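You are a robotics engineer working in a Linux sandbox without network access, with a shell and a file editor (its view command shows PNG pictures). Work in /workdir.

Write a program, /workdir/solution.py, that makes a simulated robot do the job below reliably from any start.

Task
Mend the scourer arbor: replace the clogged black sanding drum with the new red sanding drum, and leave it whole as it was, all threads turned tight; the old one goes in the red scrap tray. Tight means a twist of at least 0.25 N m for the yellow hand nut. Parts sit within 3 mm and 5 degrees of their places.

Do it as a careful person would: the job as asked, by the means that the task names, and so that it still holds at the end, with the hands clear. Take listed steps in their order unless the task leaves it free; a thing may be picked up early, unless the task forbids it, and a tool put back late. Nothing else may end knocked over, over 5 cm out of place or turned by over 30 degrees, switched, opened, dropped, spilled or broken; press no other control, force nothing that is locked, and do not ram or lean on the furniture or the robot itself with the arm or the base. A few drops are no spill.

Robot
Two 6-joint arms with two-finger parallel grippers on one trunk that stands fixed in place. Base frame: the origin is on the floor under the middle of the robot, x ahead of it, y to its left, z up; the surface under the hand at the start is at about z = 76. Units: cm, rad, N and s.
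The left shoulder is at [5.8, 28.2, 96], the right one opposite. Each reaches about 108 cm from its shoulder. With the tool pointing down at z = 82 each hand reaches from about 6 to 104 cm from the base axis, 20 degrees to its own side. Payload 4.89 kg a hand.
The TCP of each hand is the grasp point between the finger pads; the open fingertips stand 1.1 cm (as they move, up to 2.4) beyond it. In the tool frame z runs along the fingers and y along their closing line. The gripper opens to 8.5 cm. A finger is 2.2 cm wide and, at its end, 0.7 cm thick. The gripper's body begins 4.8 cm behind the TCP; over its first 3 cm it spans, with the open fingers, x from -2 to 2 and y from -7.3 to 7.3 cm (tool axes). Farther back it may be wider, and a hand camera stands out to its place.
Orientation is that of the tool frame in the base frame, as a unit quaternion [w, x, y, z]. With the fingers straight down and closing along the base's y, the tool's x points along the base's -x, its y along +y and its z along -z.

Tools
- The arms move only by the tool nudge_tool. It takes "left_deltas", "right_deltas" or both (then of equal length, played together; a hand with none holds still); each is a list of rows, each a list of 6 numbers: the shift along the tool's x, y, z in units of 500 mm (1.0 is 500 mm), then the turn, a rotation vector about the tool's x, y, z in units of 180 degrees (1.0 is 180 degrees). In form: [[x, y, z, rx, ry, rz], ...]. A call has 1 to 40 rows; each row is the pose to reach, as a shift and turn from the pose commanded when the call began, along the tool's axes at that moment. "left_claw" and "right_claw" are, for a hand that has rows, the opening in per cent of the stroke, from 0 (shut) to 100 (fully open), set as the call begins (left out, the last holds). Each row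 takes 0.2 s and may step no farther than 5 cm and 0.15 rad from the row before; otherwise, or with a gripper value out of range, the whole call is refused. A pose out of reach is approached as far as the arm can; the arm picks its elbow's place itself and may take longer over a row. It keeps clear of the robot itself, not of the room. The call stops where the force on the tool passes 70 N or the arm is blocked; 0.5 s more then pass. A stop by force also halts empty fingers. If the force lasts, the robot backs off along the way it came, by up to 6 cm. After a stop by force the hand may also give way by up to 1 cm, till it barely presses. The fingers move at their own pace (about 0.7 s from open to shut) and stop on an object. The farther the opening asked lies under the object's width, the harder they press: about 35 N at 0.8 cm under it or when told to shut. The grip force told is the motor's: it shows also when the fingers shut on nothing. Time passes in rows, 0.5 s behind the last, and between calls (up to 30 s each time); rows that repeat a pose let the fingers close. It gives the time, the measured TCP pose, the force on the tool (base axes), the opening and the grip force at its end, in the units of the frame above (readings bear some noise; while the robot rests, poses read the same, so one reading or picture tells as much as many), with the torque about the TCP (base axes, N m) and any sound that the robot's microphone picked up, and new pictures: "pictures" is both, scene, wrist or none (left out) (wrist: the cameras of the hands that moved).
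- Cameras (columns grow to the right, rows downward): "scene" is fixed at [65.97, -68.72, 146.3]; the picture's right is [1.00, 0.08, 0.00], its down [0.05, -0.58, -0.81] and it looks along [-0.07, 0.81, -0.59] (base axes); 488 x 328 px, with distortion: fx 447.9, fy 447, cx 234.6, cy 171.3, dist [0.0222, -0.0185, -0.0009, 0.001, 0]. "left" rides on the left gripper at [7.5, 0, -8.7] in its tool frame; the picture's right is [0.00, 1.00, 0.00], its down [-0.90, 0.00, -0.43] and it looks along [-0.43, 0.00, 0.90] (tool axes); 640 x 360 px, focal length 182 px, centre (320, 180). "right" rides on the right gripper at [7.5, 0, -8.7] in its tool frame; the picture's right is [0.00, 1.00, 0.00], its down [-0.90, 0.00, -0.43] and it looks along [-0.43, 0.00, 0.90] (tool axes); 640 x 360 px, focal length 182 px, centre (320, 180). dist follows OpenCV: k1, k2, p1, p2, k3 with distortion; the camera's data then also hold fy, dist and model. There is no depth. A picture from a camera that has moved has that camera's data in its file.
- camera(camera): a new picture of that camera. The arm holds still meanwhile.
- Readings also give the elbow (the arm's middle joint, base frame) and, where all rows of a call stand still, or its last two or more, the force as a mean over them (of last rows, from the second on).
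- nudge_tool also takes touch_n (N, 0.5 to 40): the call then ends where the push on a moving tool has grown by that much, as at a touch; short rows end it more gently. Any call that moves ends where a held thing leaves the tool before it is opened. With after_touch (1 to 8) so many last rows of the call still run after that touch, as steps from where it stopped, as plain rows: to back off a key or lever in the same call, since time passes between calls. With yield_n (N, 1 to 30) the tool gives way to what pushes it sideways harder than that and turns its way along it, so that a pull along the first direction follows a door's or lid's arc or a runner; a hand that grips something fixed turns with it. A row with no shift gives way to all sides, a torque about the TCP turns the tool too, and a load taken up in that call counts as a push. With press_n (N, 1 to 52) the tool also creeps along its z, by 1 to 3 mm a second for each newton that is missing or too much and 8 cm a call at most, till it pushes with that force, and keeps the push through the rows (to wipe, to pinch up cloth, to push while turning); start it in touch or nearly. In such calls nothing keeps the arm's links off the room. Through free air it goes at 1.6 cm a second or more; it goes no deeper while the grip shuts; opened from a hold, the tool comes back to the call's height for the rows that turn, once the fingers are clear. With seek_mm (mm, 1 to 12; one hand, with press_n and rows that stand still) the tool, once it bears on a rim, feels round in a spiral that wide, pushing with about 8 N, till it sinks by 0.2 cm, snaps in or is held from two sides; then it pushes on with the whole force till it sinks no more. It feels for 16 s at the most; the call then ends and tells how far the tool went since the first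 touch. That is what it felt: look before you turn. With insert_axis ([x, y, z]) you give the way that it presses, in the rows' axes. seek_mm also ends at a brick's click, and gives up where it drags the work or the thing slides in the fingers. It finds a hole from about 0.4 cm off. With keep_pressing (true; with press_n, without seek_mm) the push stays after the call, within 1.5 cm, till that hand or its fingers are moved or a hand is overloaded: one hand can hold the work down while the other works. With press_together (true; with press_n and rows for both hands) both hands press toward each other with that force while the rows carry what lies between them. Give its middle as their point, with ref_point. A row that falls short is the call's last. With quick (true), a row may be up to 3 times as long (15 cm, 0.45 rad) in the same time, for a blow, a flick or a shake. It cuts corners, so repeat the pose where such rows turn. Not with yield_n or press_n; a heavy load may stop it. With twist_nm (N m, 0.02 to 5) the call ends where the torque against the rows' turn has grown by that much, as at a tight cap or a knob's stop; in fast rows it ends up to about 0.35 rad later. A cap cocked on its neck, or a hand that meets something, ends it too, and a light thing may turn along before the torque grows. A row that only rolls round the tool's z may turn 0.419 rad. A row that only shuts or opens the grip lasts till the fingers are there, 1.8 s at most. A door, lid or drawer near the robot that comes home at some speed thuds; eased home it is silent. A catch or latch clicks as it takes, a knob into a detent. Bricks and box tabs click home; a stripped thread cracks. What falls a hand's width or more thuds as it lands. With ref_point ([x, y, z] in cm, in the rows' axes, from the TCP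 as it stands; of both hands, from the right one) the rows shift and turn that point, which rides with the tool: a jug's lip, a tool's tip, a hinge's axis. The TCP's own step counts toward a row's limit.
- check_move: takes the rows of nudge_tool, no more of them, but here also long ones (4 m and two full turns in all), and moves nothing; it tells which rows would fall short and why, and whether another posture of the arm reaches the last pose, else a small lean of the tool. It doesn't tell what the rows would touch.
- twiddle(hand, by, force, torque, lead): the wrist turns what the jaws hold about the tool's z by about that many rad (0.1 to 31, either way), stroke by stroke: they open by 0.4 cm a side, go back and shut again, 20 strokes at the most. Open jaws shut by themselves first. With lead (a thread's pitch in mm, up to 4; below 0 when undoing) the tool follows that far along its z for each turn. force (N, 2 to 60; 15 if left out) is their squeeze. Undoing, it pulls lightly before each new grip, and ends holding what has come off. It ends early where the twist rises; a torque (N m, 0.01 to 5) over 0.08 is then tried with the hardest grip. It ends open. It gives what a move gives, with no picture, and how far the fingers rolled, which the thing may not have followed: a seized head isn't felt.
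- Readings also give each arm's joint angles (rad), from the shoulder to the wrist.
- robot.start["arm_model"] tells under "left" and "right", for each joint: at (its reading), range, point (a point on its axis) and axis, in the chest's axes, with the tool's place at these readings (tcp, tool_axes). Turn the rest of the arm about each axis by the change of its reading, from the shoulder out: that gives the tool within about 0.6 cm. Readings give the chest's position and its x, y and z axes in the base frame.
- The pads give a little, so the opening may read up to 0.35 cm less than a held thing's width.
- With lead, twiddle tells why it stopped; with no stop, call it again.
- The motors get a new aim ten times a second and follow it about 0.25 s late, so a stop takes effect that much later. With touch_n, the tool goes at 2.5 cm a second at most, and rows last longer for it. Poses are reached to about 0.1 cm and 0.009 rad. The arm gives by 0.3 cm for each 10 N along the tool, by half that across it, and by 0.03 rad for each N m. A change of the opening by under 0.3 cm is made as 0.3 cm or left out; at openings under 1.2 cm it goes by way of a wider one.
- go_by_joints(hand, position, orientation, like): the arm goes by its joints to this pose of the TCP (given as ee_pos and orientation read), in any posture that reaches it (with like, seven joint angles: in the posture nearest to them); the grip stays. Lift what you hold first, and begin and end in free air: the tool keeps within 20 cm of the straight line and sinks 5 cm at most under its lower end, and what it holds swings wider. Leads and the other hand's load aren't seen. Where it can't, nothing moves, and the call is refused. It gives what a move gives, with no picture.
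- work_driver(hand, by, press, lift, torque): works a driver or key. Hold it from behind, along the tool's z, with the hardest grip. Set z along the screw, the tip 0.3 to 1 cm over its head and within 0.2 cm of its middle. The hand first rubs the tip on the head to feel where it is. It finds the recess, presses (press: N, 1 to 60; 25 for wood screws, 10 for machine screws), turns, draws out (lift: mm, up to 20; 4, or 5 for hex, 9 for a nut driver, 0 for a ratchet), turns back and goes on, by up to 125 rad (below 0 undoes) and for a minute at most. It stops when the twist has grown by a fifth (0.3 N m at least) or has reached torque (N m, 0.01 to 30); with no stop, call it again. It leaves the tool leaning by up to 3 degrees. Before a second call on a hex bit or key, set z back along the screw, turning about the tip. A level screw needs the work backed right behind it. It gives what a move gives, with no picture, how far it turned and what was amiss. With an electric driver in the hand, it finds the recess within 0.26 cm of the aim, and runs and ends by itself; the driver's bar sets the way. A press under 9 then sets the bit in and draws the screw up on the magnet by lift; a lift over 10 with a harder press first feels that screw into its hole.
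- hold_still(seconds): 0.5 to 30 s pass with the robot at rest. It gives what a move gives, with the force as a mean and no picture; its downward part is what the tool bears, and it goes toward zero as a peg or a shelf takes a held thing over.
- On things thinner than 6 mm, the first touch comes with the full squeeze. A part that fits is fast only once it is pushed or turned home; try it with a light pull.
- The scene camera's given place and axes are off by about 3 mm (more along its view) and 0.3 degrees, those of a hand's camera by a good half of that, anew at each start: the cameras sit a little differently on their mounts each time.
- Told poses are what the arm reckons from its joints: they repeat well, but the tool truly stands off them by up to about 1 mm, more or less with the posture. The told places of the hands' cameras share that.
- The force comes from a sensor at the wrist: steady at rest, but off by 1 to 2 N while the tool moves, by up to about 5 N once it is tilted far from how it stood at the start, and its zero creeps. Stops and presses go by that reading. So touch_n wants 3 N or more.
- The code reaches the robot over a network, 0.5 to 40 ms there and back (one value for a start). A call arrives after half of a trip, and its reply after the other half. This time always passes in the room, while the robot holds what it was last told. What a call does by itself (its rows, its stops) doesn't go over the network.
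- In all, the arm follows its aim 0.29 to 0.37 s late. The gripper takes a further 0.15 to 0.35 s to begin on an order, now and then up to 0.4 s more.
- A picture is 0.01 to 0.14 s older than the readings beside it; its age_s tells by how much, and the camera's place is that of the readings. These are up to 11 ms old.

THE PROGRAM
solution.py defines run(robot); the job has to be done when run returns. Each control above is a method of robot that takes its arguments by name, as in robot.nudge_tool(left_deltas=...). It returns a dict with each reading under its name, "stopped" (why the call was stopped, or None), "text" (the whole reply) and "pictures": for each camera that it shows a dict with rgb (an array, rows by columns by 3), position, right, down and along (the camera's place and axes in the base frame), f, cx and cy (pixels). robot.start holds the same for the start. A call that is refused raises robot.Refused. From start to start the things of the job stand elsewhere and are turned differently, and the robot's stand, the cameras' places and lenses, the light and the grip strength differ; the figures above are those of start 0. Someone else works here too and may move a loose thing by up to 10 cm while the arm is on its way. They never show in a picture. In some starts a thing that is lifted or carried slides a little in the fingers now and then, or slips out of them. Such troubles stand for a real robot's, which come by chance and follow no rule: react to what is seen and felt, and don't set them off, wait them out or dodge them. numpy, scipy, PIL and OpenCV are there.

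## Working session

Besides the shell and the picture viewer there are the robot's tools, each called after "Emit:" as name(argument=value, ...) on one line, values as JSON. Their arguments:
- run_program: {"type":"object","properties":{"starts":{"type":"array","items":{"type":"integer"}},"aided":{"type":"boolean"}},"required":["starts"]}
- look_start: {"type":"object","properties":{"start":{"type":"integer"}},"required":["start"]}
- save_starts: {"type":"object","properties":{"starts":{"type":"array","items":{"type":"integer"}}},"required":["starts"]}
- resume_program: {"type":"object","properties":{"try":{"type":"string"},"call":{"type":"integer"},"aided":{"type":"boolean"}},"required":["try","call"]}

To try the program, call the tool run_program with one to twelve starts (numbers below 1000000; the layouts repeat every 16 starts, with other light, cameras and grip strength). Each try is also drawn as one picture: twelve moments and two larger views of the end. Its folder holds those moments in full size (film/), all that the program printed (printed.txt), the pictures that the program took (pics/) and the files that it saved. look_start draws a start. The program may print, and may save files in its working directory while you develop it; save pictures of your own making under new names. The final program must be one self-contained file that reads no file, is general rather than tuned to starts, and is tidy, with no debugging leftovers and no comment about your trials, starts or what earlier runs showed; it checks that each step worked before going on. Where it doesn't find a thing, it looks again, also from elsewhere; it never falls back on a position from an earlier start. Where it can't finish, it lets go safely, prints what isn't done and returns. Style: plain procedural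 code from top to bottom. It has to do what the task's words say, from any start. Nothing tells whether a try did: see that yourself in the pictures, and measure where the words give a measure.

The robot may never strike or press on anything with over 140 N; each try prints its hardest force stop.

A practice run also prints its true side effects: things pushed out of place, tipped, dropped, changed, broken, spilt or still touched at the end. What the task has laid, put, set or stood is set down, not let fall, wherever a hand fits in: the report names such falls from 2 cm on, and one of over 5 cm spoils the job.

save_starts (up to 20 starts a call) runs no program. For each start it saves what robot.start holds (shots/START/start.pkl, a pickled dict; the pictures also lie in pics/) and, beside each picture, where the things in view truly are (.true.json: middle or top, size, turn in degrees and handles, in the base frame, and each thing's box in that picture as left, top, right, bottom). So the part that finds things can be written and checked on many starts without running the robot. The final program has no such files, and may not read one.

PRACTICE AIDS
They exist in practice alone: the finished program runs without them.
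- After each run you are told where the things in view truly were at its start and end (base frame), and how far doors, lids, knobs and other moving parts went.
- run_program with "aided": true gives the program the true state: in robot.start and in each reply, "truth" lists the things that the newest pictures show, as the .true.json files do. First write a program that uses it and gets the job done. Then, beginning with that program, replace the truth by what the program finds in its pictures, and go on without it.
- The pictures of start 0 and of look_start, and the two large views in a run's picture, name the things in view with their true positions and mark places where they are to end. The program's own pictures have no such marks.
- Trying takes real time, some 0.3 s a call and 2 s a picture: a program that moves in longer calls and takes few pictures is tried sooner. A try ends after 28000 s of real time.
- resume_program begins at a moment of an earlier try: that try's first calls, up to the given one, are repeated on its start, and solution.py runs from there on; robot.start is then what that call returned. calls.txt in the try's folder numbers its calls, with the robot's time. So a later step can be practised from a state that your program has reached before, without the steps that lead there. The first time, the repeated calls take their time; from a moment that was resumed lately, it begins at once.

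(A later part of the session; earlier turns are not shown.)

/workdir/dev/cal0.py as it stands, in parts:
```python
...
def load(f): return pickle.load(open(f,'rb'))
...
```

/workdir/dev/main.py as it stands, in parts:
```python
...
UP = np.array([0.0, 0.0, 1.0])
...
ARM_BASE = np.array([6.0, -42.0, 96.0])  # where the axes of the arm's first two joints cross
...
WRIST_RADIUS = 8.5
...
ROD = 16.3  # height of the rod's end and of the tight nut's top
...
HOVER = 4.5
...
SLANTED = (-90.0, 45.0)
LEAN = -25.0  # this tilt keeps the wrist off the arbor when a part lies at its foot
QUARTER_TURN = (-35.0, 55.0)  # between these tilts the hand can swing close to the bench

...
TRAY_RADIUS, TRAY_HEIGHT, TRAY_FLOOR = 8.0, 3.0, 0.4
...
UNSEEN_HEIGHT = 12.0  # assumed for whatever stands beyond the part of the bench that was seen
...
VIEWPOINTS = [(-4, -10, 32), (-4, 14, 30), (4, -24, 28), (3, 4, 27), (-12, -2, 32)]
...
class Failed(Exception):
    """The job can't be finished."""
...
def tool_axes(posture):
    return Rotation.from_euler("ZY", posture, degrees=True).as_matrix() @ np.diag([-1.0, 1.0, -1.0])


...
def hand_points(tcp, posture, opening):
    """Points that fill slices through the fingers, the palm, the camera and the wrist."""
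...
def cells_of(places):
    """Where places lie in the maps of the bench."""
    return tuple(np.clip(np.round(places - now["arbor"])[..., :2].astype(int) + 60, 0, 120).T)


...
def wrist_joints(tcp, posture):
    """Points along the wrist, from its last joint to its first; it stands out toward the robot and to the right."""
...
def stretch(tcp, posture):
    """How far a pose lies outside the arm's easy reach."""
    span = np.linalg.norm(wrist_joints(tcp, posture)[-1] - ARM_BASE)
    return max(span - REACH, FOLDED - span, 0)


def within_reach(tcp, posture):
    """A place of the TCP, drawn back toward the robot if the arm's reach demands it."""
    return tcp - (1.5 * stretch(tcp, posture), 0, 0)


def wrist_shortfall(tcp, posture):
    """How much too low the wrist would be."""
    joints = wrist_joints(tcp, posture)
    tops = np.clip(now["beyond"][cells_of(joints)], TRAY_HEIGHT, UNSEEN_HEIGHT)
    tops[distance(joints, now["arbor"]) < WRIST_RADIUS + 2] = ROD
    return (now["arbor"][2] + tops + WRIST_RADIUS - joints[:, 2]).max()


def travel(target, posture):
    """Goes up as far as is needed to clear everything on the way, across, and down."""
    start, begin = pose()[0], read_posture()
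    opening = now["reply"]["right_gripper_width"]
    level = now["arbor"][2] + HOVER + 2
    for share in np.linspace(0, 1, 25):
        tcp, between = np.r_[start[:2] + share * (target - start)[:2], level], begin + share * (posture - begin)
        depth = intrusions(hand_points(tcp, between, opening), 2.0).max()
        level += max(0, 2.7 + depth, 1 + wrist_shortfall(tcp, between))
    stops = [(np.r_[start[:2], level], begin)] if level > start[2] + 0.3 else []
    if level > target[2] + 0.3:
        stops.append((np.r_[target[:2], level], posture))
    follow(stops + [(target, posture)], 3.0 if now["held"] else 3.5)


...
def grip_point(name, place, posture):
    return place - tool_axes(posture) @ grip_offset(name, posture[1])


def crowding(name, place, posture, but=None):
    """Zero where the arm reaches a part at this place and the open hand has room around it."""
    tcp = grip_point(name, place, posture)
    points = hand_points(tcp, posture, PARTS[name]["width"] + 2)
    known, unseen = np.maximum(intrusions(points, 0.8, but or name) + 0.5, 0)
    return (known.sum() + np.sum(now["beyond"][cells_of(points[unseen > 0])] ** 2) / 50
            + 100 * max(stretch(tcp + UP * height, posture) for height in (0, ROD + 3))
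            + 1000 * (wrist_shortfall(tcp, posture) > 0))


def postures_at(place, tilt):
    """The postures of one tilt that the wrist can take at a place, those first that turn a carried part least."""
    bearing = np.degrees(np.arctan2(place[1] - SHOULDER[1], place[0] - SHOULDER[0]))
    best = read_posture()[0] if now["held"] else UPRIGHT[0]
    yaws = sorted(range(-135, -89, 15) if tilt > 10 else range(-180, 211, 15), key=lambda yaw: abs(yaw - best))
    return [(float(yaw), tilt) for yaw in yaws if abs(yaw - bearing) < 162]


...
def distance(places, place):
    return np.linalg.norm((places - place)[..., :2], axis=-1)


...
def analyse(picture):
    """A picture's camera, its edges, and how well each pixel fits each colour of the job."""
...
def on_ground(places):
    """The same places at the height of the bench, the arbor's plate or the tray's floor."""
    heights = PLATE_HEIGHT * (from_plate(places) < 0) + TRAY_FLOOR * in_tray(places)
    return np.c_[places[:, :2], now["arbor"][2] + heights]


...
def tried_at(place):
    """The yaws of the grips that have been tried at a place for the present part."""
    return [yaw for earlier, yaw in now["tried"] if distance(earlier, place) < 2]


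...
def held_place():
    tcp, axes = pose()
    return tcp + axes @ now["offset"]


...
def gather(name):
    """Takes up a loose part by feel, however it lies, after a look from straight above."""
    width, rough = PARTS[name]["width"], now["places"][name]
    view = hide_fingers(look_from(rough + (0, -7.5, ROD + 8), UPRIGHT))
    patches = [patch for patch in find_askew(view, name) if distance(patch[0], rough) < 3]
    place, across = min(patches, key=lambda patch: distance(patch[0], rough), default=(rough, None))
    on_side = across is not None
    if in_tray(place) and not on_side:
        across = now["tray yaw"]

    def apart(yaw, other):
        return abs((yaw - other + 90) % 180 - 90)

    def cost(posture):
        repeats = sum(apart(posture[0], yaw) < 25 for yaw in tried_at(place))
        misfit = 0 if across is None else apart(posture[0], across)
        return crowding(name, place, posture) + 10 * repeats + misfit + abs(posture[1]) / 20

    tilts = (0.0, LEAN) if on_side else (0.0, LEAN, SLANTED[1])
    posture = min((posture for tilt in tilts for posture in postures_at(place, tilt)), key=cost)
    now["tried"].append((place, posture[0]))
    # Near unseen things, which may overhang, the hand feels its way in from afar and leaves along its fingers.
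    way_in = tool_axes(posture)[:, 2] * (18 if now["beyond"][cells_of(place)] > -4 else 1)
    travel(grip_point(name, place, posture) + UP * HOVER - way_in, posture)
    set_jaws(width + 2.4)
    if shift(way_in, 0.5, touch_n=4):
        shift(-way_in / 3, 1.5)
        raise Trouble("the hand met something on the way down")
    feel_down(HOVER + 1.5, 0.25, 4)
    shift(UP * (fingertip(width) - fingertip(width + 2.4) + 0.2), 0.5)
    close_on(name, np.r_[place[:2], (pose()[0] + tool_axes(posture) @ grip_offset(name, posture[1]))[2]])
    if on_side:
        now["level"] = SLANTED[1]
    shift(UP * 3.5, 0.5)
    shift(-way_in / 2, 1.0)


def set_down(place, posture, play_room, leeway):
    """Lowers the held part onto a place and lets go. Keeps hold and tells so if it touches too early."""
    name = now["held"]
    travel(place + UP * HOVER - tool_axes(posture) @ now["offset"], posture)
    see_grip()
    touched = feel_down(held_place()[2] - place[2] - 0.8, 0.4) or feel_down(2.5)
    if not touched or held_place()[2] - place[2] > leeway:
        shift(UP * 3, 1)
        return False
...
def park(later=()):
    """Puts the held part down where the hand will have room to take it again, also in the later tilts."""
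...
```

```bash
cd /workdir && cat > dev/wristgeo.py <<'E'
import pickle,numpy as np,cv2,sys,glob,os
sys.path.insert(0,'dev'); import kin, main as m
from scipy.spatial.transform import Rotation as Rot
M=kin.M
for k in M:
    try: print(k,np.round(M[k],2).tolist())
    except Exception as e: print(k,M[k])
tiles=[]
for d in sorted(glob.glob('shots/*'),key=lambda s:int(s.split('/')[1]))[:16]:
    s=pickle.load(open(d+'/start.pkl','rb')); p=s['pictures']['scene']
    w,x,y,z=s['right_orientation']; R=Rot.from_quat([x,y,z,w]).as_matrix()
    J=m.wrist_joints(np.array(s['right_ee_pos']),(0,0))
    ax=np.array([p['right'],p['down'],p['along']]); loc=(J-p['position'])@ax.T
    px=p['f']*loc[:,:2]/loc[:,2:]+[p['cx'],p['cy']]
    print(d,np.round(p['position']),np.round(px[[0,3,7]]).tolist())
E
python3 dev/wristgeo.py
```

```text
at [0.17, 0.0, 0.0, 1.64, 1.65, 1.57, 0.17]
range [[-2.97, 2.97], [-1.66, 1.95], [0.0, 0.0], [0.03, 2.86], [-1.15, 4.76], [-2.97, 2.97], [-3.05, 3.05]]
point [[6.0, -42.0, 0.0], [3.64, -28.4, 0.0], [3.64, -28.4, 0.0], [5.99, -41.29, 42.5], [44.5, -34.62, 39.51], [42.33, -22.1, 39.51], [52.19, -20.38, 29.52]]
axis [[0.0, 0.0, 1.0], [-0.17, 0.99, 0.0], [0.0, 0.0, 0.0], [-0.17, 0.99, 0.0], [0.17, -0.99, 0.0], [-0.99, -0.17, -0.0], [0.0, 0.0, -1.0]]
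slides [False, False, False, False, False, False, False]
tcp [52.21, -20.37, 15.32]
tool_axes [[-1.0, 0.0, -0.0], [0.0, 1.0, 0.0], [0.0, 0.0, -1.0]]
shots/0 [ 66. -69. 146.] [[139.0, -24.0], [40.0, -22.0], [-2.0, 16.0]]
shots/1 [119. -97. 161.] [[128.0, 23.0], [88.0, 20.0], [51.0, 33.0]]
shots/2 [ 73. -69. 149.] [[33.0, -30.0], [-73.0, -29.0], [-164.0, 16.0]]
shots/3 [ 73. -79. 146.] [[198.0, -26.0], [120.0, -28.0], [68.0, -8.0]]
shots/4 [ 89. -86. 190.] [[104.0, 105.0], [52.0, 104.0], [28.0, 148.0]]
shots/5 [ 66. -66. 149.] [[26.0, -22.0], [-89.0, -11.0], [-117.0, 40.0]]
shots/6 [ 90. -65. 157.] [[139.0, -17.0], [70.0, -26.0], [-18.0, 2.0]]
shots/7 [ 78. -68. 146.] [[198.0, -12.0], [121.0, -13.0], [82.0, 8.0]]
shots/8 [  2.  16. 154.] [[402.0, -55.0], [449.0, -34.0], [526.0, -44.0]]
shots/9 [ 37. -68. 141.] [[235.0, -175.0], [102.0, -178.0], [133.0, -196.0]]
shots/10 [ 79. -68. 162.] [[106.0, -8.0], [28.0, -15.0], [-37.0, 36.0]]
shots/11 [  56. -117.  159.] [[216.0, 15.0], [165.0, 15.0], [160.0, 30.0]]
shots/12 [105. -63. 166.] [[149.0, 29.0], [97.0, 19.0], [45.0, 54.0]]
shots/13 [  42. -100.  174.] [[243.0, -12.0], [189.0, -5.0], [210.0, 24.0]]
shots/14 [  38. -103.  163.] [[335.0, 19.0], [278.0, 21.0], [294.0, 50.0]]
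shots/15 [ 74. -97. 170.] [[189.0, 67.0], [135.0, 65.0], [117.0, 98.0]]
```

```bash
cd /workdir && cat > dev/wristgeo.py <<'E'
import pickle,numpy as np,cv2,sys,glob,os
sys.path.insert(0,'dev'); import kin, main as m
from scipy.spatial.transform import Rotation as Rot
tiles=[]
for k in (4,15):
    s=pickle.load(open(f'shots/{k}/start.pkl','rb')); p=s['pictures']['scene']
    J=m.wrist_joints(np.array(s['right_ee_pos']),(0,0))
    ax=np.array([p['right'],p['down'],p['along']]); loc=(J-p['position'])@ax.T
    px=p['f']*loc[:,:2]/loc[:,2:]+[p['cx'],p['cy']]
    S=3; im=cv2.resize(p['rgb'][:220,:260],None,fx=S,fy=S,interpolation=cv2.INTER_CUBIC)[...,::-1].copy()
    for i in (0,3,7):
        c=tuple((px[i]*S).astype(int).tolist()); cv2.circle(im,c,3,(0,0,255),-1)
        for r,col in ((5,(0,255,0)),(8.5,(0,0,255))): cv2.circle(im,c,int(S*p['f']*r/loc[i,2]),col,1)
    tiles.append(im)
cv2.imwrite('dev/wristgeo.png',np.hstack(tiles))
E
python3 dev/wristgeo.py
```

```text
(no output)
```

View /workdir/dev/wristgeo.png

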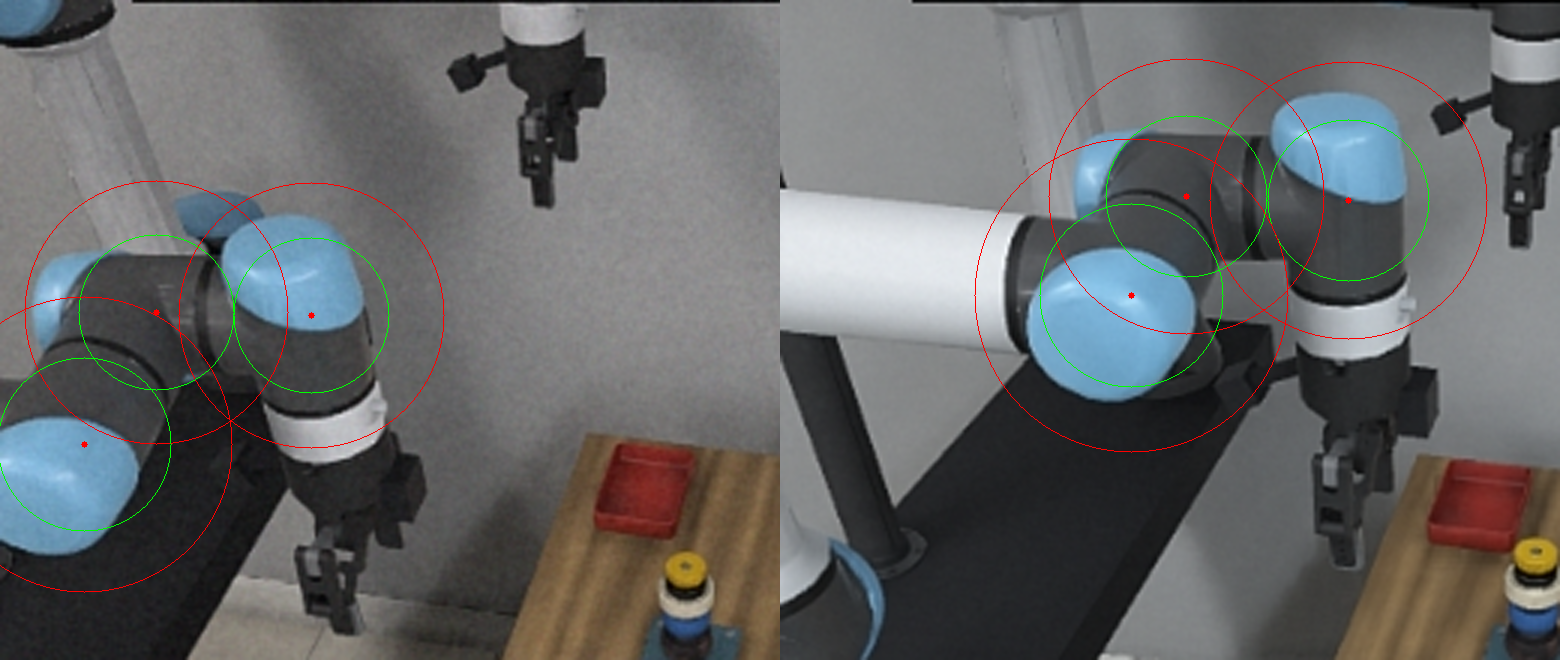

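```bash
cd /workdir && cat > dev/cover.py <<'E'
import sys,pickle,glob,numpy as np,importlib.util
from multiprocessing import Pool
spec=importlib.util.spec_from_file_location('m',sys.argv[1]); m=importlib.util.module_from_spec(spec); spec.loader.exec_module(m)
TILTS=eval(sys.argv[2]); name=sys.argv[3]
states={}
for r in sorted(glob.glob('runs/028_*')+glob.glob('runs/030_*')):
    d=pickle.load(open(sorted(glob.glob(r+'/p*.pkl'))[-1],'rb'))
    states.setdefault(tuple(np.round(d['now']['arbor'][:2]).astype(int).tolist()),d['now'])
def job(key):
    now=m.now; now.clear(); now.update(states[key]); A=now['arbor']; now['places']={}; now['held']=None
    out=[f'arbor {key}   (columns: y from +30 to -36; rows: x from +14 to -18)']
    for x in range(14,-19,-2):
        row=''
        for y in range(30,-37,-2):
            p=A+(x,y,0)
            if now['inland'][m.cells_of(p)]<1.5: row+='  '; continue
            if np.hypot(x,y)<4.5: row+=' A'; continue
            p=m.on_ground(p[None])[0]
            c,po=min((m.crowding(name,p,po)+abs(po[1])/20,po) for t in TILTS for po in m.postures_at(p,t))
            tcp=m.grip_point(name,p,po)
            span=max(np.linalg.norm(m.wrist_joints(tcp+m.UP*h,po)[-1]-m.ARM_BASE) for h in (0,6))
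            ch={0:'.',-15:'l',-25:'L',-35:'M',45:'S',30:'s',15:'t',20:'t'}[int(po[1])]
            if m.wrist_shortfall(tcp,po)>0: ch='W'
            elif span>81.5: ch='X'
            row+=('!' if c>20 else ' ')+ch
        out.append(f'{x:4d} '+row)
    return '\n'.join(out)
keys=sorted(states) if len(sys.argv)<5 else eval(sys.argv[4])
with Pool(4) as P:
    for s in P.map(job,keys): print(s)
E
nproc; time python3 dev/cover.py dev/main.py "(0.,-25.,45.)" "blue drum" "[(76,4),(76,-1),(71,4),(66,4)]"
```

```text
2
arbor (76, 4)   (columns: y from +30 to -36; rows: x from +14 to -18)
  14                                                                     
  12             !W!W!W!W!S S S S S S S L L L L L L L L L L L L L L L L L
  10         !W!W!W!W!W!W!X!S!S!S S S S L L L L L . . . . . . . . . . . L
   8       !W!W!W!W!W!X!X!X!S!S!S!S!S S L L . . . . . . . . . . . . . . L
   6 !X!X!X!X!W!W!W!W!X!X!X!S!S!S!S!L!L L L . . . . . . . . . . . . . . L
   4 !X!X!X!X!X!W!W!X!X!X!X!S!L!. A A A L L L . . . . . . . . . . . . . L
   2 !X!X!X!X!X!X!X!X L L!L!L!L A A A A A L L . . . . . . . . . . . . . L
   0 !X!X!X!L S!L!L L L L L!L!L A A A A A L L . . . . . . . . . . . . . L
  -2 !X!L!S!L L L L L L L L L L A A A A A L L . . . . . . . . . . . . . L
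  -4              L L L L . L L L A A A L L L . . . . . . . . . . . . . L
  -6                L L . . . L L L L L L L . . . . . . . . . . . . . . L
  -8                S . . . . . L L L L L . . . . . . . . . . . . . . . L
 -10                . . . . . . . . . . . . . . . . . . . . . . . . . . L
 -12                . . . . . . . . . . . . . . . . . . . . . . . . . . L
 -14                . . . . . . . . . . . . . . . . . . . . . . . . . . L
 -16              . . . . . . . . . . . . . . . . . . . . . . . . . . . L
 -18  L L L L L . . . . . . . . . . . . . . . . . . . . . . . . . . . . L
arbor (76, -1)   (columns: y from +30 to -36; rows: x from +14 to -18)
  14       !X!W!W!W!W!W!W!S S                                            
  12 !X!X!W!W!W!W!W!W!W!W!X S S S S S S L L L L L L L L L L L L L L L L L
  10 !X!X!W!X!W!W!W!W!X!X!X!S!S!S S S S L L . . . . . . . . . . . . . . L
   8 !X!X!X!X!X!W!X!X!X!X!X!S!S!S!L!L L L . . . . . . . . . . . . . . . L
   6 !X!X!X!X!X!X!X!X!X!X!L!S!S!.!.!.!L L L . . . . . . . . . . . . . . L
   4 !X!X!X!X!L!X!X!X!X!.!.!.!.!. A A A L L L . . . . . . . . . . . . . L
   2 !L!L!L!L!L!L!X!X L L!L!L!. A A A A A L L . . . . . . . . . . . . . L
   0 !L!L L L L L L L L L . L L A A A A A L L . . . . . . . . . . . . . L
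  -2  L L L L L L L L L . . L L A A A A A L L . . . . . . . . . . . . . L
  -4              L L . . . L L L A A A L L L . . . . . . . . . . . . . L
  -6                . . . . . L L L L L L L . . . . . . . . . . . . . . L
  -8                . . . . . . L L L L L . . . . . . . . . . . . . . . L
 -10                . . . . . . . . . . . . . . . . . . . . . . . . . . L
 -12                . . . . . . . . . . . . . . . . . . . . . . . . . . L
 -14                . . . . . . . . . . . . . . . . . . . . . . . . . . L
 -16              . . . . . . . . . . . . . . . . . . . . . . . . . . . L
 -18  L L . . L . . . . . . . . . . . . . . . . . . . . . . . . . . . . L
arbor (71, 4)   (columns: y from +30 to -36; rows: x from +14 to -18)
  14                                                                     
  12 !X!X!W          !X!X S S S S S S L L L L L L L L L L L L L L L L L L
  10 !X!X!W!X!W    !X!X!X S!S!S!S L L S . . . . . . . . . . . . . . . L L
   8 !X!X!X!X!X!W!X!X!X!X!L!S!S!S!L L L L . . . . . . . . . . . . . . . L
   6 !X!X!X!X!X!X!X!X!X!X!L!L!L!.!.!. L L L . . . . . . . . . . . . . . L
   4 !X!X!X!X!X!X!X!X!.!.!.!.!.!. A A A L L L . . . . . . . . . . . . . L
   2 !L!L!L!L!L!L!X!.!. L!L!.!L A A A A A L L . . . . . . . . . . . . . L
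   0 !L!L!L!L L L!L L L L . L L A A A A A L L . . . . . . . . . . . . . L
  -2 !L L L L L L L L L . . L L A A A A A L L . . . . . . . . . . . . . L
  -4              L L . . . L L L A A A L L L . . . . . . . . . . . . . L
  -6                . . . . . L L L L L L L . . . . . . . . . . . . . . L
  -8                . . . . . . L L L L L . . . . . . . . . . . . . . . L
 -10                . . . . . . . . . . . . . . . . . . . . . . . . . . L
 -12                . . . . . . . . . . . . . . . . . . . . . . . . . . L
 -14                . . . . . . . . . . . . . . . . . . . . . . . . . . L
 -16              . . . . . . . . . . . . . . . . . . . . . . . . . . . L
 -18  L L L L L . . . . . . . . . . . . . . . . . . . . . . . . . . . . L
arbor (66, 4)   (columns: y from +30 to -36; rows: x from +14 to -18)
  14                                                                     
  12                      S S S S . S L L L L L L L L L L L L L L L L L L
  10 !X                !L S S L . . . . . . . . . . . . . . . . . . . . L
   8 !X!X!X          !L!.!. . . L L L L L . . . . . . . . . . . . . . . L
   6 !X!X!L!L      !.!.!. . .!L!.!L L L L L . . . . . . . . . . . . . . L
   4 !L!L!L!L!L!X!.!.!. . . L!L!. A A A L L L . . . . . . . . . . . . . L
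   2 !L!L!L!L L!L!.!. . . . L L A A A A A L L . . . . . . . . . . . . . L
   0  L L L L L L!. . . . . L L A A A A A L L . . . . . . . . . . . . . L
  -2  L L L L L L . . . . . L L A A A A A L L . . . . . . . . . . . . . L
  -4              . . . . . L L L A A A L L L . . . . . . . . . . . . . L
  -6                . . . . . L L L L L L L . . . . . . . . . . . . . . L
  -8                . . . . . . L L L L L . . . . . . . . . . . . . . . L
 -10                . . . . . . . . . . . . . . . . . . . . . . . . . . L
 -12                . . . . . . . . . . . . . . . . . . . . . . . . . . L
 -14                . . . . . . . . . . . . . . . . . . . . . . . . . . L
 -16              . . . . . . . . . . . . . . . . . . . . . . . . . . . L
 -18  L L . . . . . . . . . . . . . . . . . . . . . . . . . . . . . . . L
real	0m38.307s
user	1m12.838s
sys	0m0.192s
```

```bash
cd /workdir && cp dev/main.py dev/exp.py && python3 - <<'E'
s=open('dev/exp.py').read()
old=s[s.index('def wrist_shortfall('):s.index('def travel(')]
new='''def wrist_shortfall(tcp, posture):
    """How much too low the wrist would be."""
    joints = wrist_joints(tcp, posture)
    tops = np.clip(now["beyond"][cells_of(joints)], TRAY_HEIGHT, UNSEEN_HEIGHT)
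    a = (now["arbor"][2] + tops + WRIST_RADIUS - joints[:, 2]).max()
    last, middle, first = joints[[0, 3, 7]]
    pts = np.vstack([np.linspace(last, middle + 0.3 * (middle - last), 7), np.linspace(middle, first + 0.25 * (first - middle), 8),
                     np.linspace(first, first + 0.3 * (ARM_BASE - first) * (1, 1, 0), 12)])
    d = np.maximum(distance(pts, now["arbor"]) - 2.0, 0)
    near = d < 6
    b = (now["arbor"][2] + ROD + np.sqrt(36 - d[near] ** 2) - pts[near, 2]).max(initial=-99)
    return max(a, b)


'''
open('dev/exp.py','w').write(s.replace(old,new))
E
time python3 dev/cover.py dev/exp.py "(0.,-15.,-25.,-35.,20.,30.,45.)" "blue drum" "[(76,4),(76,-1)]"
```

```text
arbor (76, 4)   (columns: y from +30 to -36; rows: x from +14 to -18)
  14                                                                     
  12             !X!X!X!S S M M s s t l l l l l l l l l l l l l l l l L L
  10         !X!X!X!X!X!S S s s!L S M t l l l l l . . . . . . . . . . l L
   8       !X!X!X!X!X M L L L!t!L!S M M t l . . . . . . . . . . . . . . l
   6 !X!X!X!X!X!X M M L L M!l!l!l!l!M!M L l . . . . . . . . . . . . . . l
   4 !X!X!X!X S M L L t L L M!l!l A A A L l l . . . . . . . . . . . . . l
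   2 !X!X!M S M L L t l l L M!M A A A A A L L . . . . . . . . . . . . . l
   0 !M!M M M M L t l l l l L!M A A A A A L L . . . . . . . . . . . . . l
  -2  M M M M M M L l l l M l L A A A A A L L . . . . . . . . . . . . . l
  -4              L l l l . l l L A A A L l l . . . . . . . . . . . . . l
  -6                l l . . . l L M M M L l . . . . . . . . . . . . . . l
  -8                l . . . . . l l l l l . . . . . . . . . . . . . . . l
 -10                . . . . . . . . . . . . . . . . . . . . . . . . . . l
 -12                . . . . . . . . . . . . . . . . . . . . . . . . . . l
 -14                . . . . . . . . . . . . . . . . . . . . . . . . . . l
 -16              . . . . . . . . . . . . . . . . . . . . . . . . . . . l
 -18  M M L l M . . . . . . . . . . . . . . . . . . . . . . . . . . . . l
arbor (76, -1)   (columns: y from +30 to -36; rows: x from +14 to -18)
  14       !X!X!X!X!X!X!S S S                                            
  12 !X!X!X!X!X!X!X!X!X!S S t t s L t l l l l l l l l l l l l l l l l L L
  10 !X!X!X!X!X!X!X!t!t S t L t!l S M t l l . . . . . . . . . . . . . l L
   8 !X!X!X!X!X!t!t M M t l l!l!l!M M L t . . . . . . . . . . . . . . . l
   6 !X!M!M!M!M!M M t t l l!l!L!l!.!.!L L l . . . . . . . . . . . . . . l
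   4 !M!M M S M M t l l l l L!M!. A A A L l l . . . . . . . . . . . . . l
   2  M M M M L t l l l l L L!l A A A A A L L . . . . . . . . . . . . . l
   0  M M L L L l l l l l . L L A A A A A L L . . . . . . . . . . . . . l
  -2  M M M M M L l l l . . l L A A A A A L L . . . . . . . . . . . . . l
  -4              L l . . . l l L A A A L l l . . . . . . . . . . . . . l
  -6                . . . . . l L M M M L l . . . . . . . . . . . . . . l
  -8                . . . . . . l l l l l . . . . . . . . . . . . . . . l
 -10                . . . . . . . . . . . . . . . . . . . . . . . . . . l
 -12                . . . . . . . . . . . . . . . . . . . . . . . . . . l
 -14                . . . . . . . . . . . . . . . . . . . . . . . . . . l
 -16              . . . . . . . . . . . . . . . . . . . . . . . . . . . l
 -18  L M . . M . . . . . . . . . . . . . . . . . . . . . . . . . . . . l
real	0m38.428s
user	1m14.078s
sys	0m0.107s
```

```bash
cd /workdir && cat dev/stat_moves.py; python3 dev/stat_moves.py runs/02[168]_* runs/030_* 2>&1 | tail -50
```

```text
import glob,re,ast,numpy as np
for r in sorted(glob.glob('runs/0[12]*_start*')):
    if r[5:8] in ('019','020','022','023','024','025','017'): continue
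    try: L=open(r+'/trace.txt').read().split('\n')
    except Exception: continue
    prev=None; acts=[]
    for l in L:
        if ' == ' in l: acts.append(l.split('== ')[1][:46])
        m=re.search(r'^ *(\d+) survey (.*?) rod .*?(\{.*\})',l)
        if m:
            try: d=ast.literal_eval(m.group(3))
            except Exception: continue
            if prev:
                for k,v in d.items():
                    if k in prev and np.hypot(*(np.array(v)-prev[k]))>2.0 and not any('set_down' in a or 'gather' in a for a in acts):
                        dv=np.array(v)-prev[k]
                        print(r[5:],m.group(1),k,prev[k],'->',v,'d %.1f dir %.0f'%(np.hypot(*dv),np.degrees(np.arctan2(dv[1],dv[0]))),[a for a in acts if 'hover' in a or 'pick' in a][:2])
            prev=d; acts=[]
013_start1 661 blue drum (-15.1, 12.7) -> (-16.2, 5.1) d 7.7 dir -98 ['pick (blue drum (45.00 0.00))']
013_start2 672 blue drum (-13.6, 13.7) -> (-14.5, 6.9) d 6.9 dir -98 ['pick (blue drum (45.00 0.00))']
013_start2 887 nut (-7.9, -8.0) -> (-11.3, -6.1) d 3.9 dir 151 []
014_start10 875 flange (-7.1, 7.9) -> (-4.0, 5.5) d 3.9 dir -38 ['pick (flange (0.00 0.00))']
014_start12 528 upper spacer (-10.9, 2.8) -> (-13.4, 1.6) d 2.8 dir -154 []
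014_start12 587 new drum (-5.0, -28.8) -> (-12.7, -24.6) d 8.8 dir 151 ['pick (new drum (45.00 0.00))']
014_start14 556 new drum (-1.9, -15.9) -> (-0.1, -14.5) d 2.3 dir 38 ['pick (new drum (45.00 0.00))']
014_start14 816 felt bob (3.1, 11.0) -> (10.4, 12.5) d 7.5 dir 12 ['pick (felt bob (0.00 0.00))']
014_start14 847 felt bob (10.4, 12.5) -> (3.4, 7.9) d 8.4 dir -147 ['pick (felt bob (0.00 0.00))']
015_start17 636 lower spacer (-14.7, 13.8) -> (-7.1, 4.1) d 12.3 dir -52 ['pick (lower spacer (-90.00 45.00))']
015_start21 964 felt bob (-6.0, -17.0) -> (-4.0, -11.0) d 6.3 dir 72 ['pick (felt bob (-90.00 0.00))']
016_start23 555 new drum (-13.1, -16.2) -> (-6.4, -11.7) d 8.1 dir 34 ['pick (new drum (-90.00 45.00))']
016_start23 600 new drum (-6.4, -11.7) -> (10.4, -8.9) d 17.0 dir 9 ['pick (new drum (-90.00 45.00))']
016_start23 848 upper spacer (-12.0, -6.3) -> (-7.1, -3.6) d 5.6 dir 29 ['pick (upper spacer (-90.00 0.00))']
016_start24 939 flange (5.1, -13.8) -> (3.0, -9.6) d 4.7 dir 117 ['pick (flange (-90.00 0.00))']
016_start25 744 felt bob (-11.0, 9.4) -> (-10.3, 11.8) d 2.5 dir 74 ['pick (felt bob (-90.00 0.00))']
016_start25 831 flange (4.9, 14.0) -> (-1.9, 8.6) d 8.7 dir -142 ['pick (flange (-90.00 0.00))']
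018_start44 592 new drum (-6.9, -22.0) -> (-9.6, -28.5) d 7.0 dir -113 ['hover_over (new drum (-90.00 45.00))']
018_start46 684 blue drum (-15.1, 0.2) -> (-9.6, 2.0) d 5.8 dir 18 ['hover_over (blue drum (-90.00 45.00))']
018_start47 765 felt bob (5.0, 13.7) -> (-0.1, -14.5) d 28.7 dir -100 ['hover_over (felt bob (-90.00 0.00))']
018_start47 1274 flange (0.5, -15.0) -> (-10.3, 24.4) d 40.9 dir 105 ['hover_over (flange (-90.00 0.00))', 'pick (flange [  0.13 -14.98   0.  ] (-90.00 0.']
018_start47 1575 old drum (-10.1, 25.0) -> (4.8, 13.9) d 18.6 dir -37 []
021_start52 590 lower spacer (10.0, -5.0) -> (2.0, -25.5) d 22.0 dir -111 ['hover_over (lower spacer (-120.00 45.00))']
021_start53 568 lower spacer (-8.9, -21.9) -> (-4.3, -18.0) d 6.0 dir 40 ['hover_over (lower spacer (-90.00 45.00))']
021_start56 660 upper spacer (1.1, 14.6) -> (-0.1, 23.7) d 9.2 dir 98 ['hover_over (upper spacer (-90.00 0.00))']
021_start57 711 upper spacer (-11.9, -7.1) -> (-17.3, -8.5) d 5.6 dir -165 ['hover_over (upper spacer (-90.00 0.00))']
026_start63 701 felt bob (-11.0, 8.7) -> (-15.9, 5.1) d 6.1 dir -144 ['hover_over (felt bob (-90.00 0.00))']
026_start68 518 new drum (0.2, -22.2) -> (5.1, -30.6) d 9.7 dir -60 ['hover_over (new drum (-90.00 45.00))']
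026_start70 558 lower spacer (6.9, -11.9) -> (16.3, -9.6) d 9.7 dir 14 ['hover_over (lower spacer (-90.00 45.00))']
028_start74 646 blue drum (-13.9, 0.6) -> (-15.9, 5.1) d 4.9 dir 114 ['hover_over (blue drum (-90.00 45.00))']
028_start75 561 new drum (5.9, -11.0) -> (7.2, -18.3) d 7.4 dir -80 ['hover_over (new drum (-90.00 45.00))']
028_start77 556 new drum (6.7, -12.1) -> (6.5, -18.7) d 6.6 dir -92 ['hover_over (new drum (-90.00 45.00))']
028_start78 804 felt bob (2.9, 12.6) -> (-4.3, 13.9) d 7.3 dir 170 ['hover_over (felt bob (-90.00 0.00))']
028_start79 749 flange (4.2, 14.1) -> (-2.9, 10.4) d 8.0 dir -152 ['hover_over (flange (-90.00 0.00))']
```

```bash
cd /workdir && python3 - <<'E'
s=open('dev/main.py').read()
def rep(a,b):
    global s
    assert s.count(a)==1,a
    s=s.replace(a,b)
rep('''LEAN = -25.0  # this tilt keeps the wrist off the arbor when a part lies at its foot
''','''LEANS = (0.0, -25.0, 45.0, -15.0, 20.0, 30.0, -35.0)  # tilts for a part at the arbor's foot or far out, best first
''')
rep('''def travel(target, posture):''','''def wrist_gap(tcp, posture):
    """The room between the arbor and the wrist, with the caps of its joints and the end of the forearm."""
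    last, middle, first = wrist_joints(tcp, posture)[[0, 3, 7]]
    links = ((last, 1.3 * (middle - last)), (middle, 1.25 * (first - middle)), (first, (ARM_BASE - first) / 3))
    points = np.vstack([np.linspace(start, start + way, 12) for start, way in links]) - now["arbor"]
    return np.hypot(np.maximum(distance(points, 0) - 2, 0), np.maximum(points[:, 2] - ROD, 0)).min() - 4.5


def travel(target, posture):''')
rep('''            + 1000 * (wrist_shortfall(tcp, posture) > 0))''','''            + 100 * max(wrist_shortfall(tcp, posture), 0))''')
old=s[s.index('    def apart(yaw, other):'):s.index('    set_jaws(width + 2.4)')]
new='''    # Near unseen things, which may overhang, the hand feels its way in from afar and leaves along its fingers.
    lead_in = 18 if now["beyond"][cells_of(place)] > -4 else 1

    def possible(posture):
        tcp = grip_point(name, place, posture)
        way = [tcp, *(tcp + UP * HOVER - np.linspace(0, lead_in * tool_axes(posture)[:, 2], 5))]
        return all(stretch(point, posture) < 1 and wrist_gap(point, posture) > 1.2 for point in way)

    def apart(yaw, other):
        return abs((yaw - other + 90) % 180 - 90)

    def cost(posture):
        repeats = sum(apart(posture[0], yaw) < 25 for yaw in tried_at(place))
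        misfit = 0 if across is None else apart(posture[0], across)
        return crowding(name, place, posture) + 10 * repeats + misfit + 1.2 * LEANS.index(posture[1])

    postures = [posture for tilt in LEANS if tilt <= 0 or not on_side for posture in postures_at(place, tilt)]
    posture = min(filter(possible, postures), key=cost, default=None)
    if posture is None:
        raise Failed(f"the {name} lies out of reach")
    now["tried"].append((place, posture[0]))
    way_in = lead_in * tool_axes(posture)[:, 2]
    travel(grip_point(name, place, posture) + UP * HOVER - way_in, posture)
'''
s=s.replace(old,new)
s=s.replace('''        across = now["tray yaw"]

    # Near''','''        across = now["tray yaw"]
    # Near''')
open('dev/main.py','w').write(s)
E
cat > dev/simpath.py <<'E'
"""Plays gather + park offline at each place of the bench; checks reach, wrist gap and hand against the rod along the whole path."""
import sys,pickle,glob,numpy as np,importlib.util,copy
from multiprocessing import Pool
from scipy.spatial.transform import Rotation
def load(p,n):
    spec=importlib.util.spec_from_file_location(n,p); m=importlib.util.module_from_spec(spec); spec.loader.exec_module(m); return m
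m=load(sys.argv[1],'m'); name=sys.argv[2]; keys=eval(sys.argv[3]); XS=eval(sys.argv[4]); YS=eval(sys.argv[5])
np.set_printoptions(precision=1,suppress=True,linewidth=200)
states={}
for r in sorted(glob.glob('runs/028_*')+glob.glob('runs/030_*')):
    d=pickle.load(open(sorted(glob.glob(r+'/p*.pkl'))[-1],'rb'))
    states.setdefault(tuple(np.round(d['now']['arbor'][:2]).astype(int).tolist()),d)
S={}; UP=m.UP; now=m.now
def gap(tcp,po):
    last,mid,first=m.wrist_joints(tcp,po)[[0,3,7]]
    P=np.vstack([np.linspace(a,a+w,16) for a,w in ((last,1.3*(mid-last)),(mid,1.25*(first-mid)),(first,(m.ARM_BASE-first)/3))])-now['arbor']
    return np.hypot(np.maximum(np.hypot(P[:,0],P[:,1])-2,0),np.maximum(P[:,2]-m.ROD,0)).min()-4.5
def visit(p,po):
    a=np.r_[S['p'],S['po']]; b=np.r_[p,po]
    n=int(max(np.linalg.norm((b-a)[:3])/2,np.abs((b-a)[3:]).max()/8))+1
    for q in np.linspace(a,b,n+1)[1:]:
        S['span']=max(S['span'],np.linalg.norm(m.wrist_joints(q[:3],q[3:])[-1]-m.ARM_BASE)); S['gap']=min(S['gap'],gap(q[:3],q[3:]))
        H=m.hand_points(q[:3],q[3:],now['reply']['right_gripper_width'])-now['arbor']
        S['hand']=min(S['hand'],np.hypot(np.maximum(np.hypot(H[:,0],H[:,1])-2.8*(H[:,2]<13.4)-1.9*(H[:,2]>=13.4),0),np.maximum(H[:,2]-m.ROD,0)).min())
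    S['end']=np.linalg.norm(m.wrist_joints(b[:3],b[3:])[-1]-m.ARM_BASE); S['ends']=max(S['ends'],S['end'])
    S['p'],S['po']=np.array(p,float),np.array(po,float)
def follow(stops,step):
    e=S['ends']
    for p,po in stops: visit(p,po)
    S['ends']=max(e,S['end'])
def shift(way,step,**k):
    if k and way[2]<0 and abs(way[0])+abs(way[1])==0:
        low=(m.held_place()[2] if now['held'] else m.hand_points(S['p'],S['po'],now['reply']['right_gripper_width'])[:,2].min())-now['arbor'][2]
        if low<-way[2]: visit(S['p']-UP*low,S['po']); return True
    visit(S['p']+way,S['po']); return False
def set_jaws(o): now['held']=None; now['reply']['right_gripper_width']=o
close=m.close_on
def close_on(n,p): S['grip']=tuple(S['po']); close(n,p)
m.follow,m.shift,m.set_jaws,m.close_on=follow,shift,set_jaws,close_on
m.pose=lambda hand='right':(S['p'].copy(),m.tool_axes(S['po'])); m.read_posture=lambda:S['po'].copy()
m.gripping=lambda:True; m.look=lambda:None; m.see_grip=lambda:True; m.find_askew=lambda *a:[]
hide=m.hide_fingers; m.hide_fingers=lambda v:v
def job(a):
    key,x=a; d=states[key]; now.clear(); now.update(copy.deepcopy(d['now'])); A=now['arbor']; now['overview']=hide(m.analyse(d),124)
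    row='';notes=[]
    for y in YS:
        p=A+(x,y,0)
        if now['inland'][m.cells_of(p)]<1.5: row+='   '; continue
        if np.hypot(x,y)<4.5: row+='  A'; continue
        now.update(places={name:m.on_ground(p[None])[0]},held=None,tried=[],shunned=[],reply={'right_gripper_width':8.5})
        S.update(p=A+m.VIEWPOINTS[0],po=np.zeros(2),span=0,gap=99,hand=99,ends=0,grip=None)
        try:
            m.gather(name); m.park()
        except (m.Failed,m.Trouble) as e: row+='  X' if 'reach' in str(e) else '  ?'; continue
        flag='G' if S['gap']<0.8 else 'E' if S['ends']>81.5 else 'R' if S['span']>83 else 'h' if S['hand']<0.1 else 'r' if S['span']>81.5 else ' '
        row+=' '+flag+{0:'.',-15:'l',-25:'L',-35:'M',45:'S',30:'s',20:'t'}[int(S['grip'][1])]
        if flag in 'GER': notes.append(f"({x},{y}) {np.array(S['grip'])} gap {S['gap']:.1f} span {S['span']:.1f} ends {S['ends']:.1f} -> {(now['places'][name]-A)[:2]}")
    return f'{x:4d} '+row,notes
with Pool(2) as P:
    for key in keys:
        print('arbor',key); print('     '+''.join(f'{y:3d}' for y in YS))
        R=P.map(job,[(key,x) for x in XS])
        for r,_ in R: print(r)
        for n in [n for _,ns in R for n in ns][:14]: print('   ',n)
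E
time python3 dev/simpath.py dev/main.py "blue drum" "[(76,4),(76,-1)]" "range(12,-7,-2)" "range(28,-7,-2)"
```

```text
arbor (76, 4)
      28 26 24 22 20 18 16 14 12 10  8  6  4  2  0 -2 -4 -6
  12                  X  X  X  S  S  S  S  S  L  L  L  L  L
  10            X  X  X  X  X Rt rt hS hM hS  S  S  S  L  L
   8         X  X  X  X  X rt  t ht hS hS hs hS  M  S  L  L
   6   X  X  X  X  X rM rL  t rM rl hM hl hl hM hM hM  L  L
   4   X  X  X RM Rt RM  M  M rM hM hM hl hl  A  A  A  L  L
   2   X RM RM rM rM rM rM  L  L rM rM hL  A  A  A  A  A  L
   0  RM RM RM rM rM rM  L  L  L  L  M  L  A  A  A  A  A  L
  -2  RM RM RM rL rL  L  L  L  L  L  L  L  A  A  A  A  A  L
  -4                  L  L  L  L  .  L  L  L  A  A  A  L  L
  -6                     l  L  .  .  .  L  L  L  L  L  L  L
    (10,12) [-120.   20.] gap 0.9 span 83.1 ends 80.8 -> [ -2. -15.]
    (4,22) [  0. -35.] gap 1.6 span 83.8 ends 80.6 -> [-10. -11.]
    (4,20) [-120.   20.] gap 0.8 span 83.1 ends 80.8 -> [ -2. -15.]
    (4,18) [-15. -35.] gap 1.5 span 83.2 ends 80.3 -> [-10. -11.]
    (2,26) [ 15. -35.] gap 2.7 span 84.2 ends 80.2 -> [-10. -11.]
    (2,24) [ 15. -35.] gap 2.1 span 83.4 ends 79.7 -> [-10. -11.]
    (0,28) [ 30. -35.] gap 2.6 span 83.9 ends 80.2 -> [-10. -11.]
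    (0,26) [ 30. -35.] gap 2.3 span 83.2 ends 80.0 -> [-10. -11.]
    (0,24) [ 15. -35.] gap 3.8 span 83.0 ends 79.8 -> [-10. -11.]
    (-2,28) [ 30. -35.] gap 4.2 span 83.6 ends 80.3 -> [-10. -11.]
    (-2,26) [ 15. -35.] gap 5.9 span 83.4 ends 80.1 -> [-10. -11.]
    (-2,24) [  0. -35.] gap 6.1 span 83.2 ends 79.9 -> [-10. -11.]
arbor (76, -1)
      28 26 24 22 20 18 16 14 12 10  8  6  4  2  0 -2 -4 -6
  12   X  X  X  X  X  X  X Gt Gt Gt  S  S  S  S  L  L  L  L
  10   X  X  X  X  X  X rt rt Gt  t hS hM hS  S  S  S  L  L
   8   X  X  X  X Rt rt  t  t  t  l hS hl hl hM  M  L  L  .
   6  RM  X RM Gt rM  t  t  l  M hM hl hl hl h. h.  L  L  L
   4  RM rM rM rM rM rM  M  M  M  M hl hl h.  A  A  A  L  L
   2  RM rM rM rM rM  M rM  L  L  M  M h.  A  A  A  A  A  L
   0  rM rM  L  L  L  L  L  L  L  .  L  L  A  A  A  A  A  L
  -2  rL rL  L  L  L  L  L  L  .  .  L  L  A  A  A  A  A  L
  -4                  L  L  .  .  .  L  L  L  A  A  A  L  L
  -6                     .  .  .  .  .  L  L  L  L  L  L  L
    (12,14) [-135.   20.] gap 0.5 span 82.5 ends 80.2 -> [ -2. -15.]
    (12,12) [-135.   20.] gap 0.5 span 81.4 ends 79.1 -> [ -2. -15.]
    (12,10) [-135.   20.] gap 0.6 span 80.4 ends 78.4 -> [ -2. -15.]
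    (10,12) [-135.   20.] gap 0.7 span 79.8 ends 78.7 -> [ -2. -15.]
    (8,20) [-120.   20.] gap 0.8 span 83.2 ends 80.9 -> [ -2. -15.]
    (6,28) [ 15. -35.] gap 1.7 span 83.9 ends 80.8 -> [-10. -11.]
    (6,24) [  0. -35.] gap 1.8 span 83.2 ends 79.9 -> [-10. -11.]
    (6,22) [-120.   20.] gap 0.8 span 82.8 ends 80.5 -> [ -2. -15.]
    (4,28) [ 15. -35.] gap 2.8 span 83.4 ends 79.5 -> [-10. -11.]
    (2,28) [ 15. -35.] gap 4.2 span 83.1 ends 79.6 -> [-10. -11.]
real	0m46.995s
user	1m24.918s
sys	0m0.791s
```

```bash
cd /workdir && python3 - <<'E'
s=open('dev/main.py').read()
def rep(a,b):
    global s
    assert s.count(a)==1,a
    s=s.replace(a,b)
rep('''    stops = [(np.r_[start[:2], level], begin)] if level > start[2] + 0.3 else []
    if level > target[2] + 0.3:
        stops.append((np.r_[target[:2], level], posture))
''','''    stops = [(within_reach(np.r_[end[:2], level], held_as), held_as)
             for end, held_as in ((start, begin), (target, posture)) if level > end[2] + 0.3]
''')
rep('''        way = [tcp, *(tcp''','''        way = [tcp - UP, *(tcp''')
rep("wrist_gap(point, posture) > 1.2","wrist_gap(point, posture) > 1")
open('dev/main.py','w').write(s)
E
time python3 dev/simpath.py dev/main.py "blue drum" "[(76,4),(76,-1),(71,4)]" "range(12,-7,-2)" "range(28,-7,-2)"
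```

```text
arbor (76, 4)
      28 26 24 22 20 18 16 14 12 10  8  6  4  2  0 -2 -4 -6
  12                  X  X  X  S  S  S  S  S  L  L  L  L  L
  10            X  X  X  X  X  S  t hS hM hS  S  S  S  L  L
   8         X  X  X  X rM rM  t ht hS hS hs hS  M  S  L  L
   6   X  X  X  X  X rM  t  t rM rl hM hl hl hM hM hM  L  L
   4   X  X  X RM rM RM  M  M rM hM hM hl hl  A  A  A  L  L
   2   X RM RM rM rM rM rM  L  L rM rM hL  A  A  A  A  A  L
   0  RM RM RM rM rM rM  L  L  L  L  M  L  A  A  A  A  A  L
  -2  RM RM RM rL rL  L  L  L  L  L  L  L  A  A  A  A  A  L
  -4                  L  L  L  L  .  L  L  L  A  A  A  L  L
  -6                     l  L  .  .  .  L  L  L  L  L  L  L
    (4,22) [  0. -35.] gap 1.6 span 83.8 ends 80.6 -> [-10. -11.]
    (4,18) [-15. -35.] gap 1.5 span 83.2 ends 80.3 -> [-10. -11.]
    (2,26) [ 15. -35.] gap 2.7 span 84.2 ends 80.2 -> [-10. -11.]
    (2,24) [ 15. -35.] gap 2.1 span 83.4 ends 79.7 -> [-10. -11.]
    (0,28) [ 30. -35.] gap 2.6 span 83.9 ends 80.2 -> [-10. -11.]
    (0,26) [ 30. -35.] gap 2.3 span 83.2 ends 80.0 -> [-10. -11.]
    (0,24) [ 15. -35.] gap 3.8 span 83.0 ends 79.8 -> [-10. -11.]
    (-2,28) [ 30. -35.] gap 4.2 span 83.6 ends 80.3 -> [-10. -11.]
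    (-2,26) [ 15. -35.] gap 5.9 span 83.4 ends 80.1 -> [-10. -11.]
    (-2,24) [  0. -35.] gap 6.1 span 83.2 ends 79.9 -> [-10. -11.]
arbor (76, -1)
      28 26 24 22 20 18 16 14 12 10  8  6  4  2  0 -2 -4 -6
  12   X  X  X  X  X  X  X  X  l hl  S  S  S  S  L  L  L  L
  10   X  X  X  X  X  X  X  l hl  t hS hM hS  S  S  S  L  L
   8   X  X  X  X  X  t  l  l  t  l hS hl hl hM  M  L  L  .
   6  RM  X RM  X rM  l  t  l  M hM hl hl hl h. h.  L  L  L
   4  RM rM rM rM rM rM  M  M  M  M hl hl h.  A  A  A  L  L
   2  RM rM rM rM rM  M rM  L  L  M  M h.  A  A  A  A  A  L
   0  rM rM  L  L  L  L  L  L  L  .  L  L  A  A  A  A  A  L
  -2  rL rL  L  L  L  L  L  L  .  .  L  L  A  A  A  A  A  L
  -4                  L  L  .  .  .  L  L  L  A  A  A  L  L
  -6                     .  .  .  .  .  L  L  L  L  L  L  L
    (6,28) [ 15. -35.] gap 1.7 span 83.9 ends 80.8 -> [-10. -11.]
    (6,24) [  0. -35.] gap 1.8 span 83.2 ends 79.9 -> [-10. -11.]
    (4,28) [ 15. -35.] gap 2.8 span 83.4 ends 79.5 -> [-10. -11.]
    (2,28) [ 15. -35.] gap 4.2 span 83.1 ends 79.6 -> [-10. -11.]
arbor (71, 4)
      28 26 24 22 20 18 16 14 12 10  8  6  4  2  0 -2 -4 -6
  12   X  X                 l  l  S  S  S  S  L  L  L  L  L
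  10   X  X  X  X        l  l hl  S hS  M  M  L  L  S  .  .
   8   X  X  X  X  t  t  t  t  l  l  l hl hl  M  L  L  L  .
   6   X  X RM  t  t  t  l  t hl hl hl hl h. h. hl  L  L  L
   4  RM RM RM rM rM  l  l  M  M  l hl h. h.  A  A  A  L  L
   2  RM RM rM rM rM rM rM  M  L  l  l  L  A  A  A  A  A  L
   0  RM RM rM rL  L  M  L  L  L  .  L  L  A  A  A  A  A  L
  -2  RM rL rL rM  L  L  L  L  .  .  L  L  A  A  A  A  A  L
  -4                  L  L  .  .  .  L  L  L  A  A  A  L  L
  -6                     .  .  .  .  .  L  L  L  L  L  L  L
    (6,24) [  0. -35.] gap 1.1 span 83.9 ends 80.1 -> [  0. -17.]
    (4,28) [ 15. -35.] gap 2.1 span 84.3 ends 80.3 -> [  0. -17.]
    (4,26) [  0. -35.] gap 3.7 span 84.3 ends 80.3 -> [  0. -17.]
    (4,24) [  0. -35.] gap 2.3 span 83.4 ends 79.9 -> [  0. -17.]
    (2,28) [ 15. -35.] gap 3.3 span 83.9 ends 80.3 -> [  0. -17.]
    (2,26) [ 15. -35.] gap 2.2 span 83.1 ends 80.1 -> [  0. -17.]
    (0,28) [ 15. -35.] gap 4.7 span 83.5 ends 80.3 -> [  0. -17.]
    (0,26) [  0. -35.] gap 6.1 span 83.3 ends 80.1 -> [  0. -17.]
    (-2,28) [ 15. -35.] gap 6.1 span 83.1 ends 80.3 -> [  0. -17.]
real	1m11.383s
user	2m6.756s
sys	0m1.313s
```

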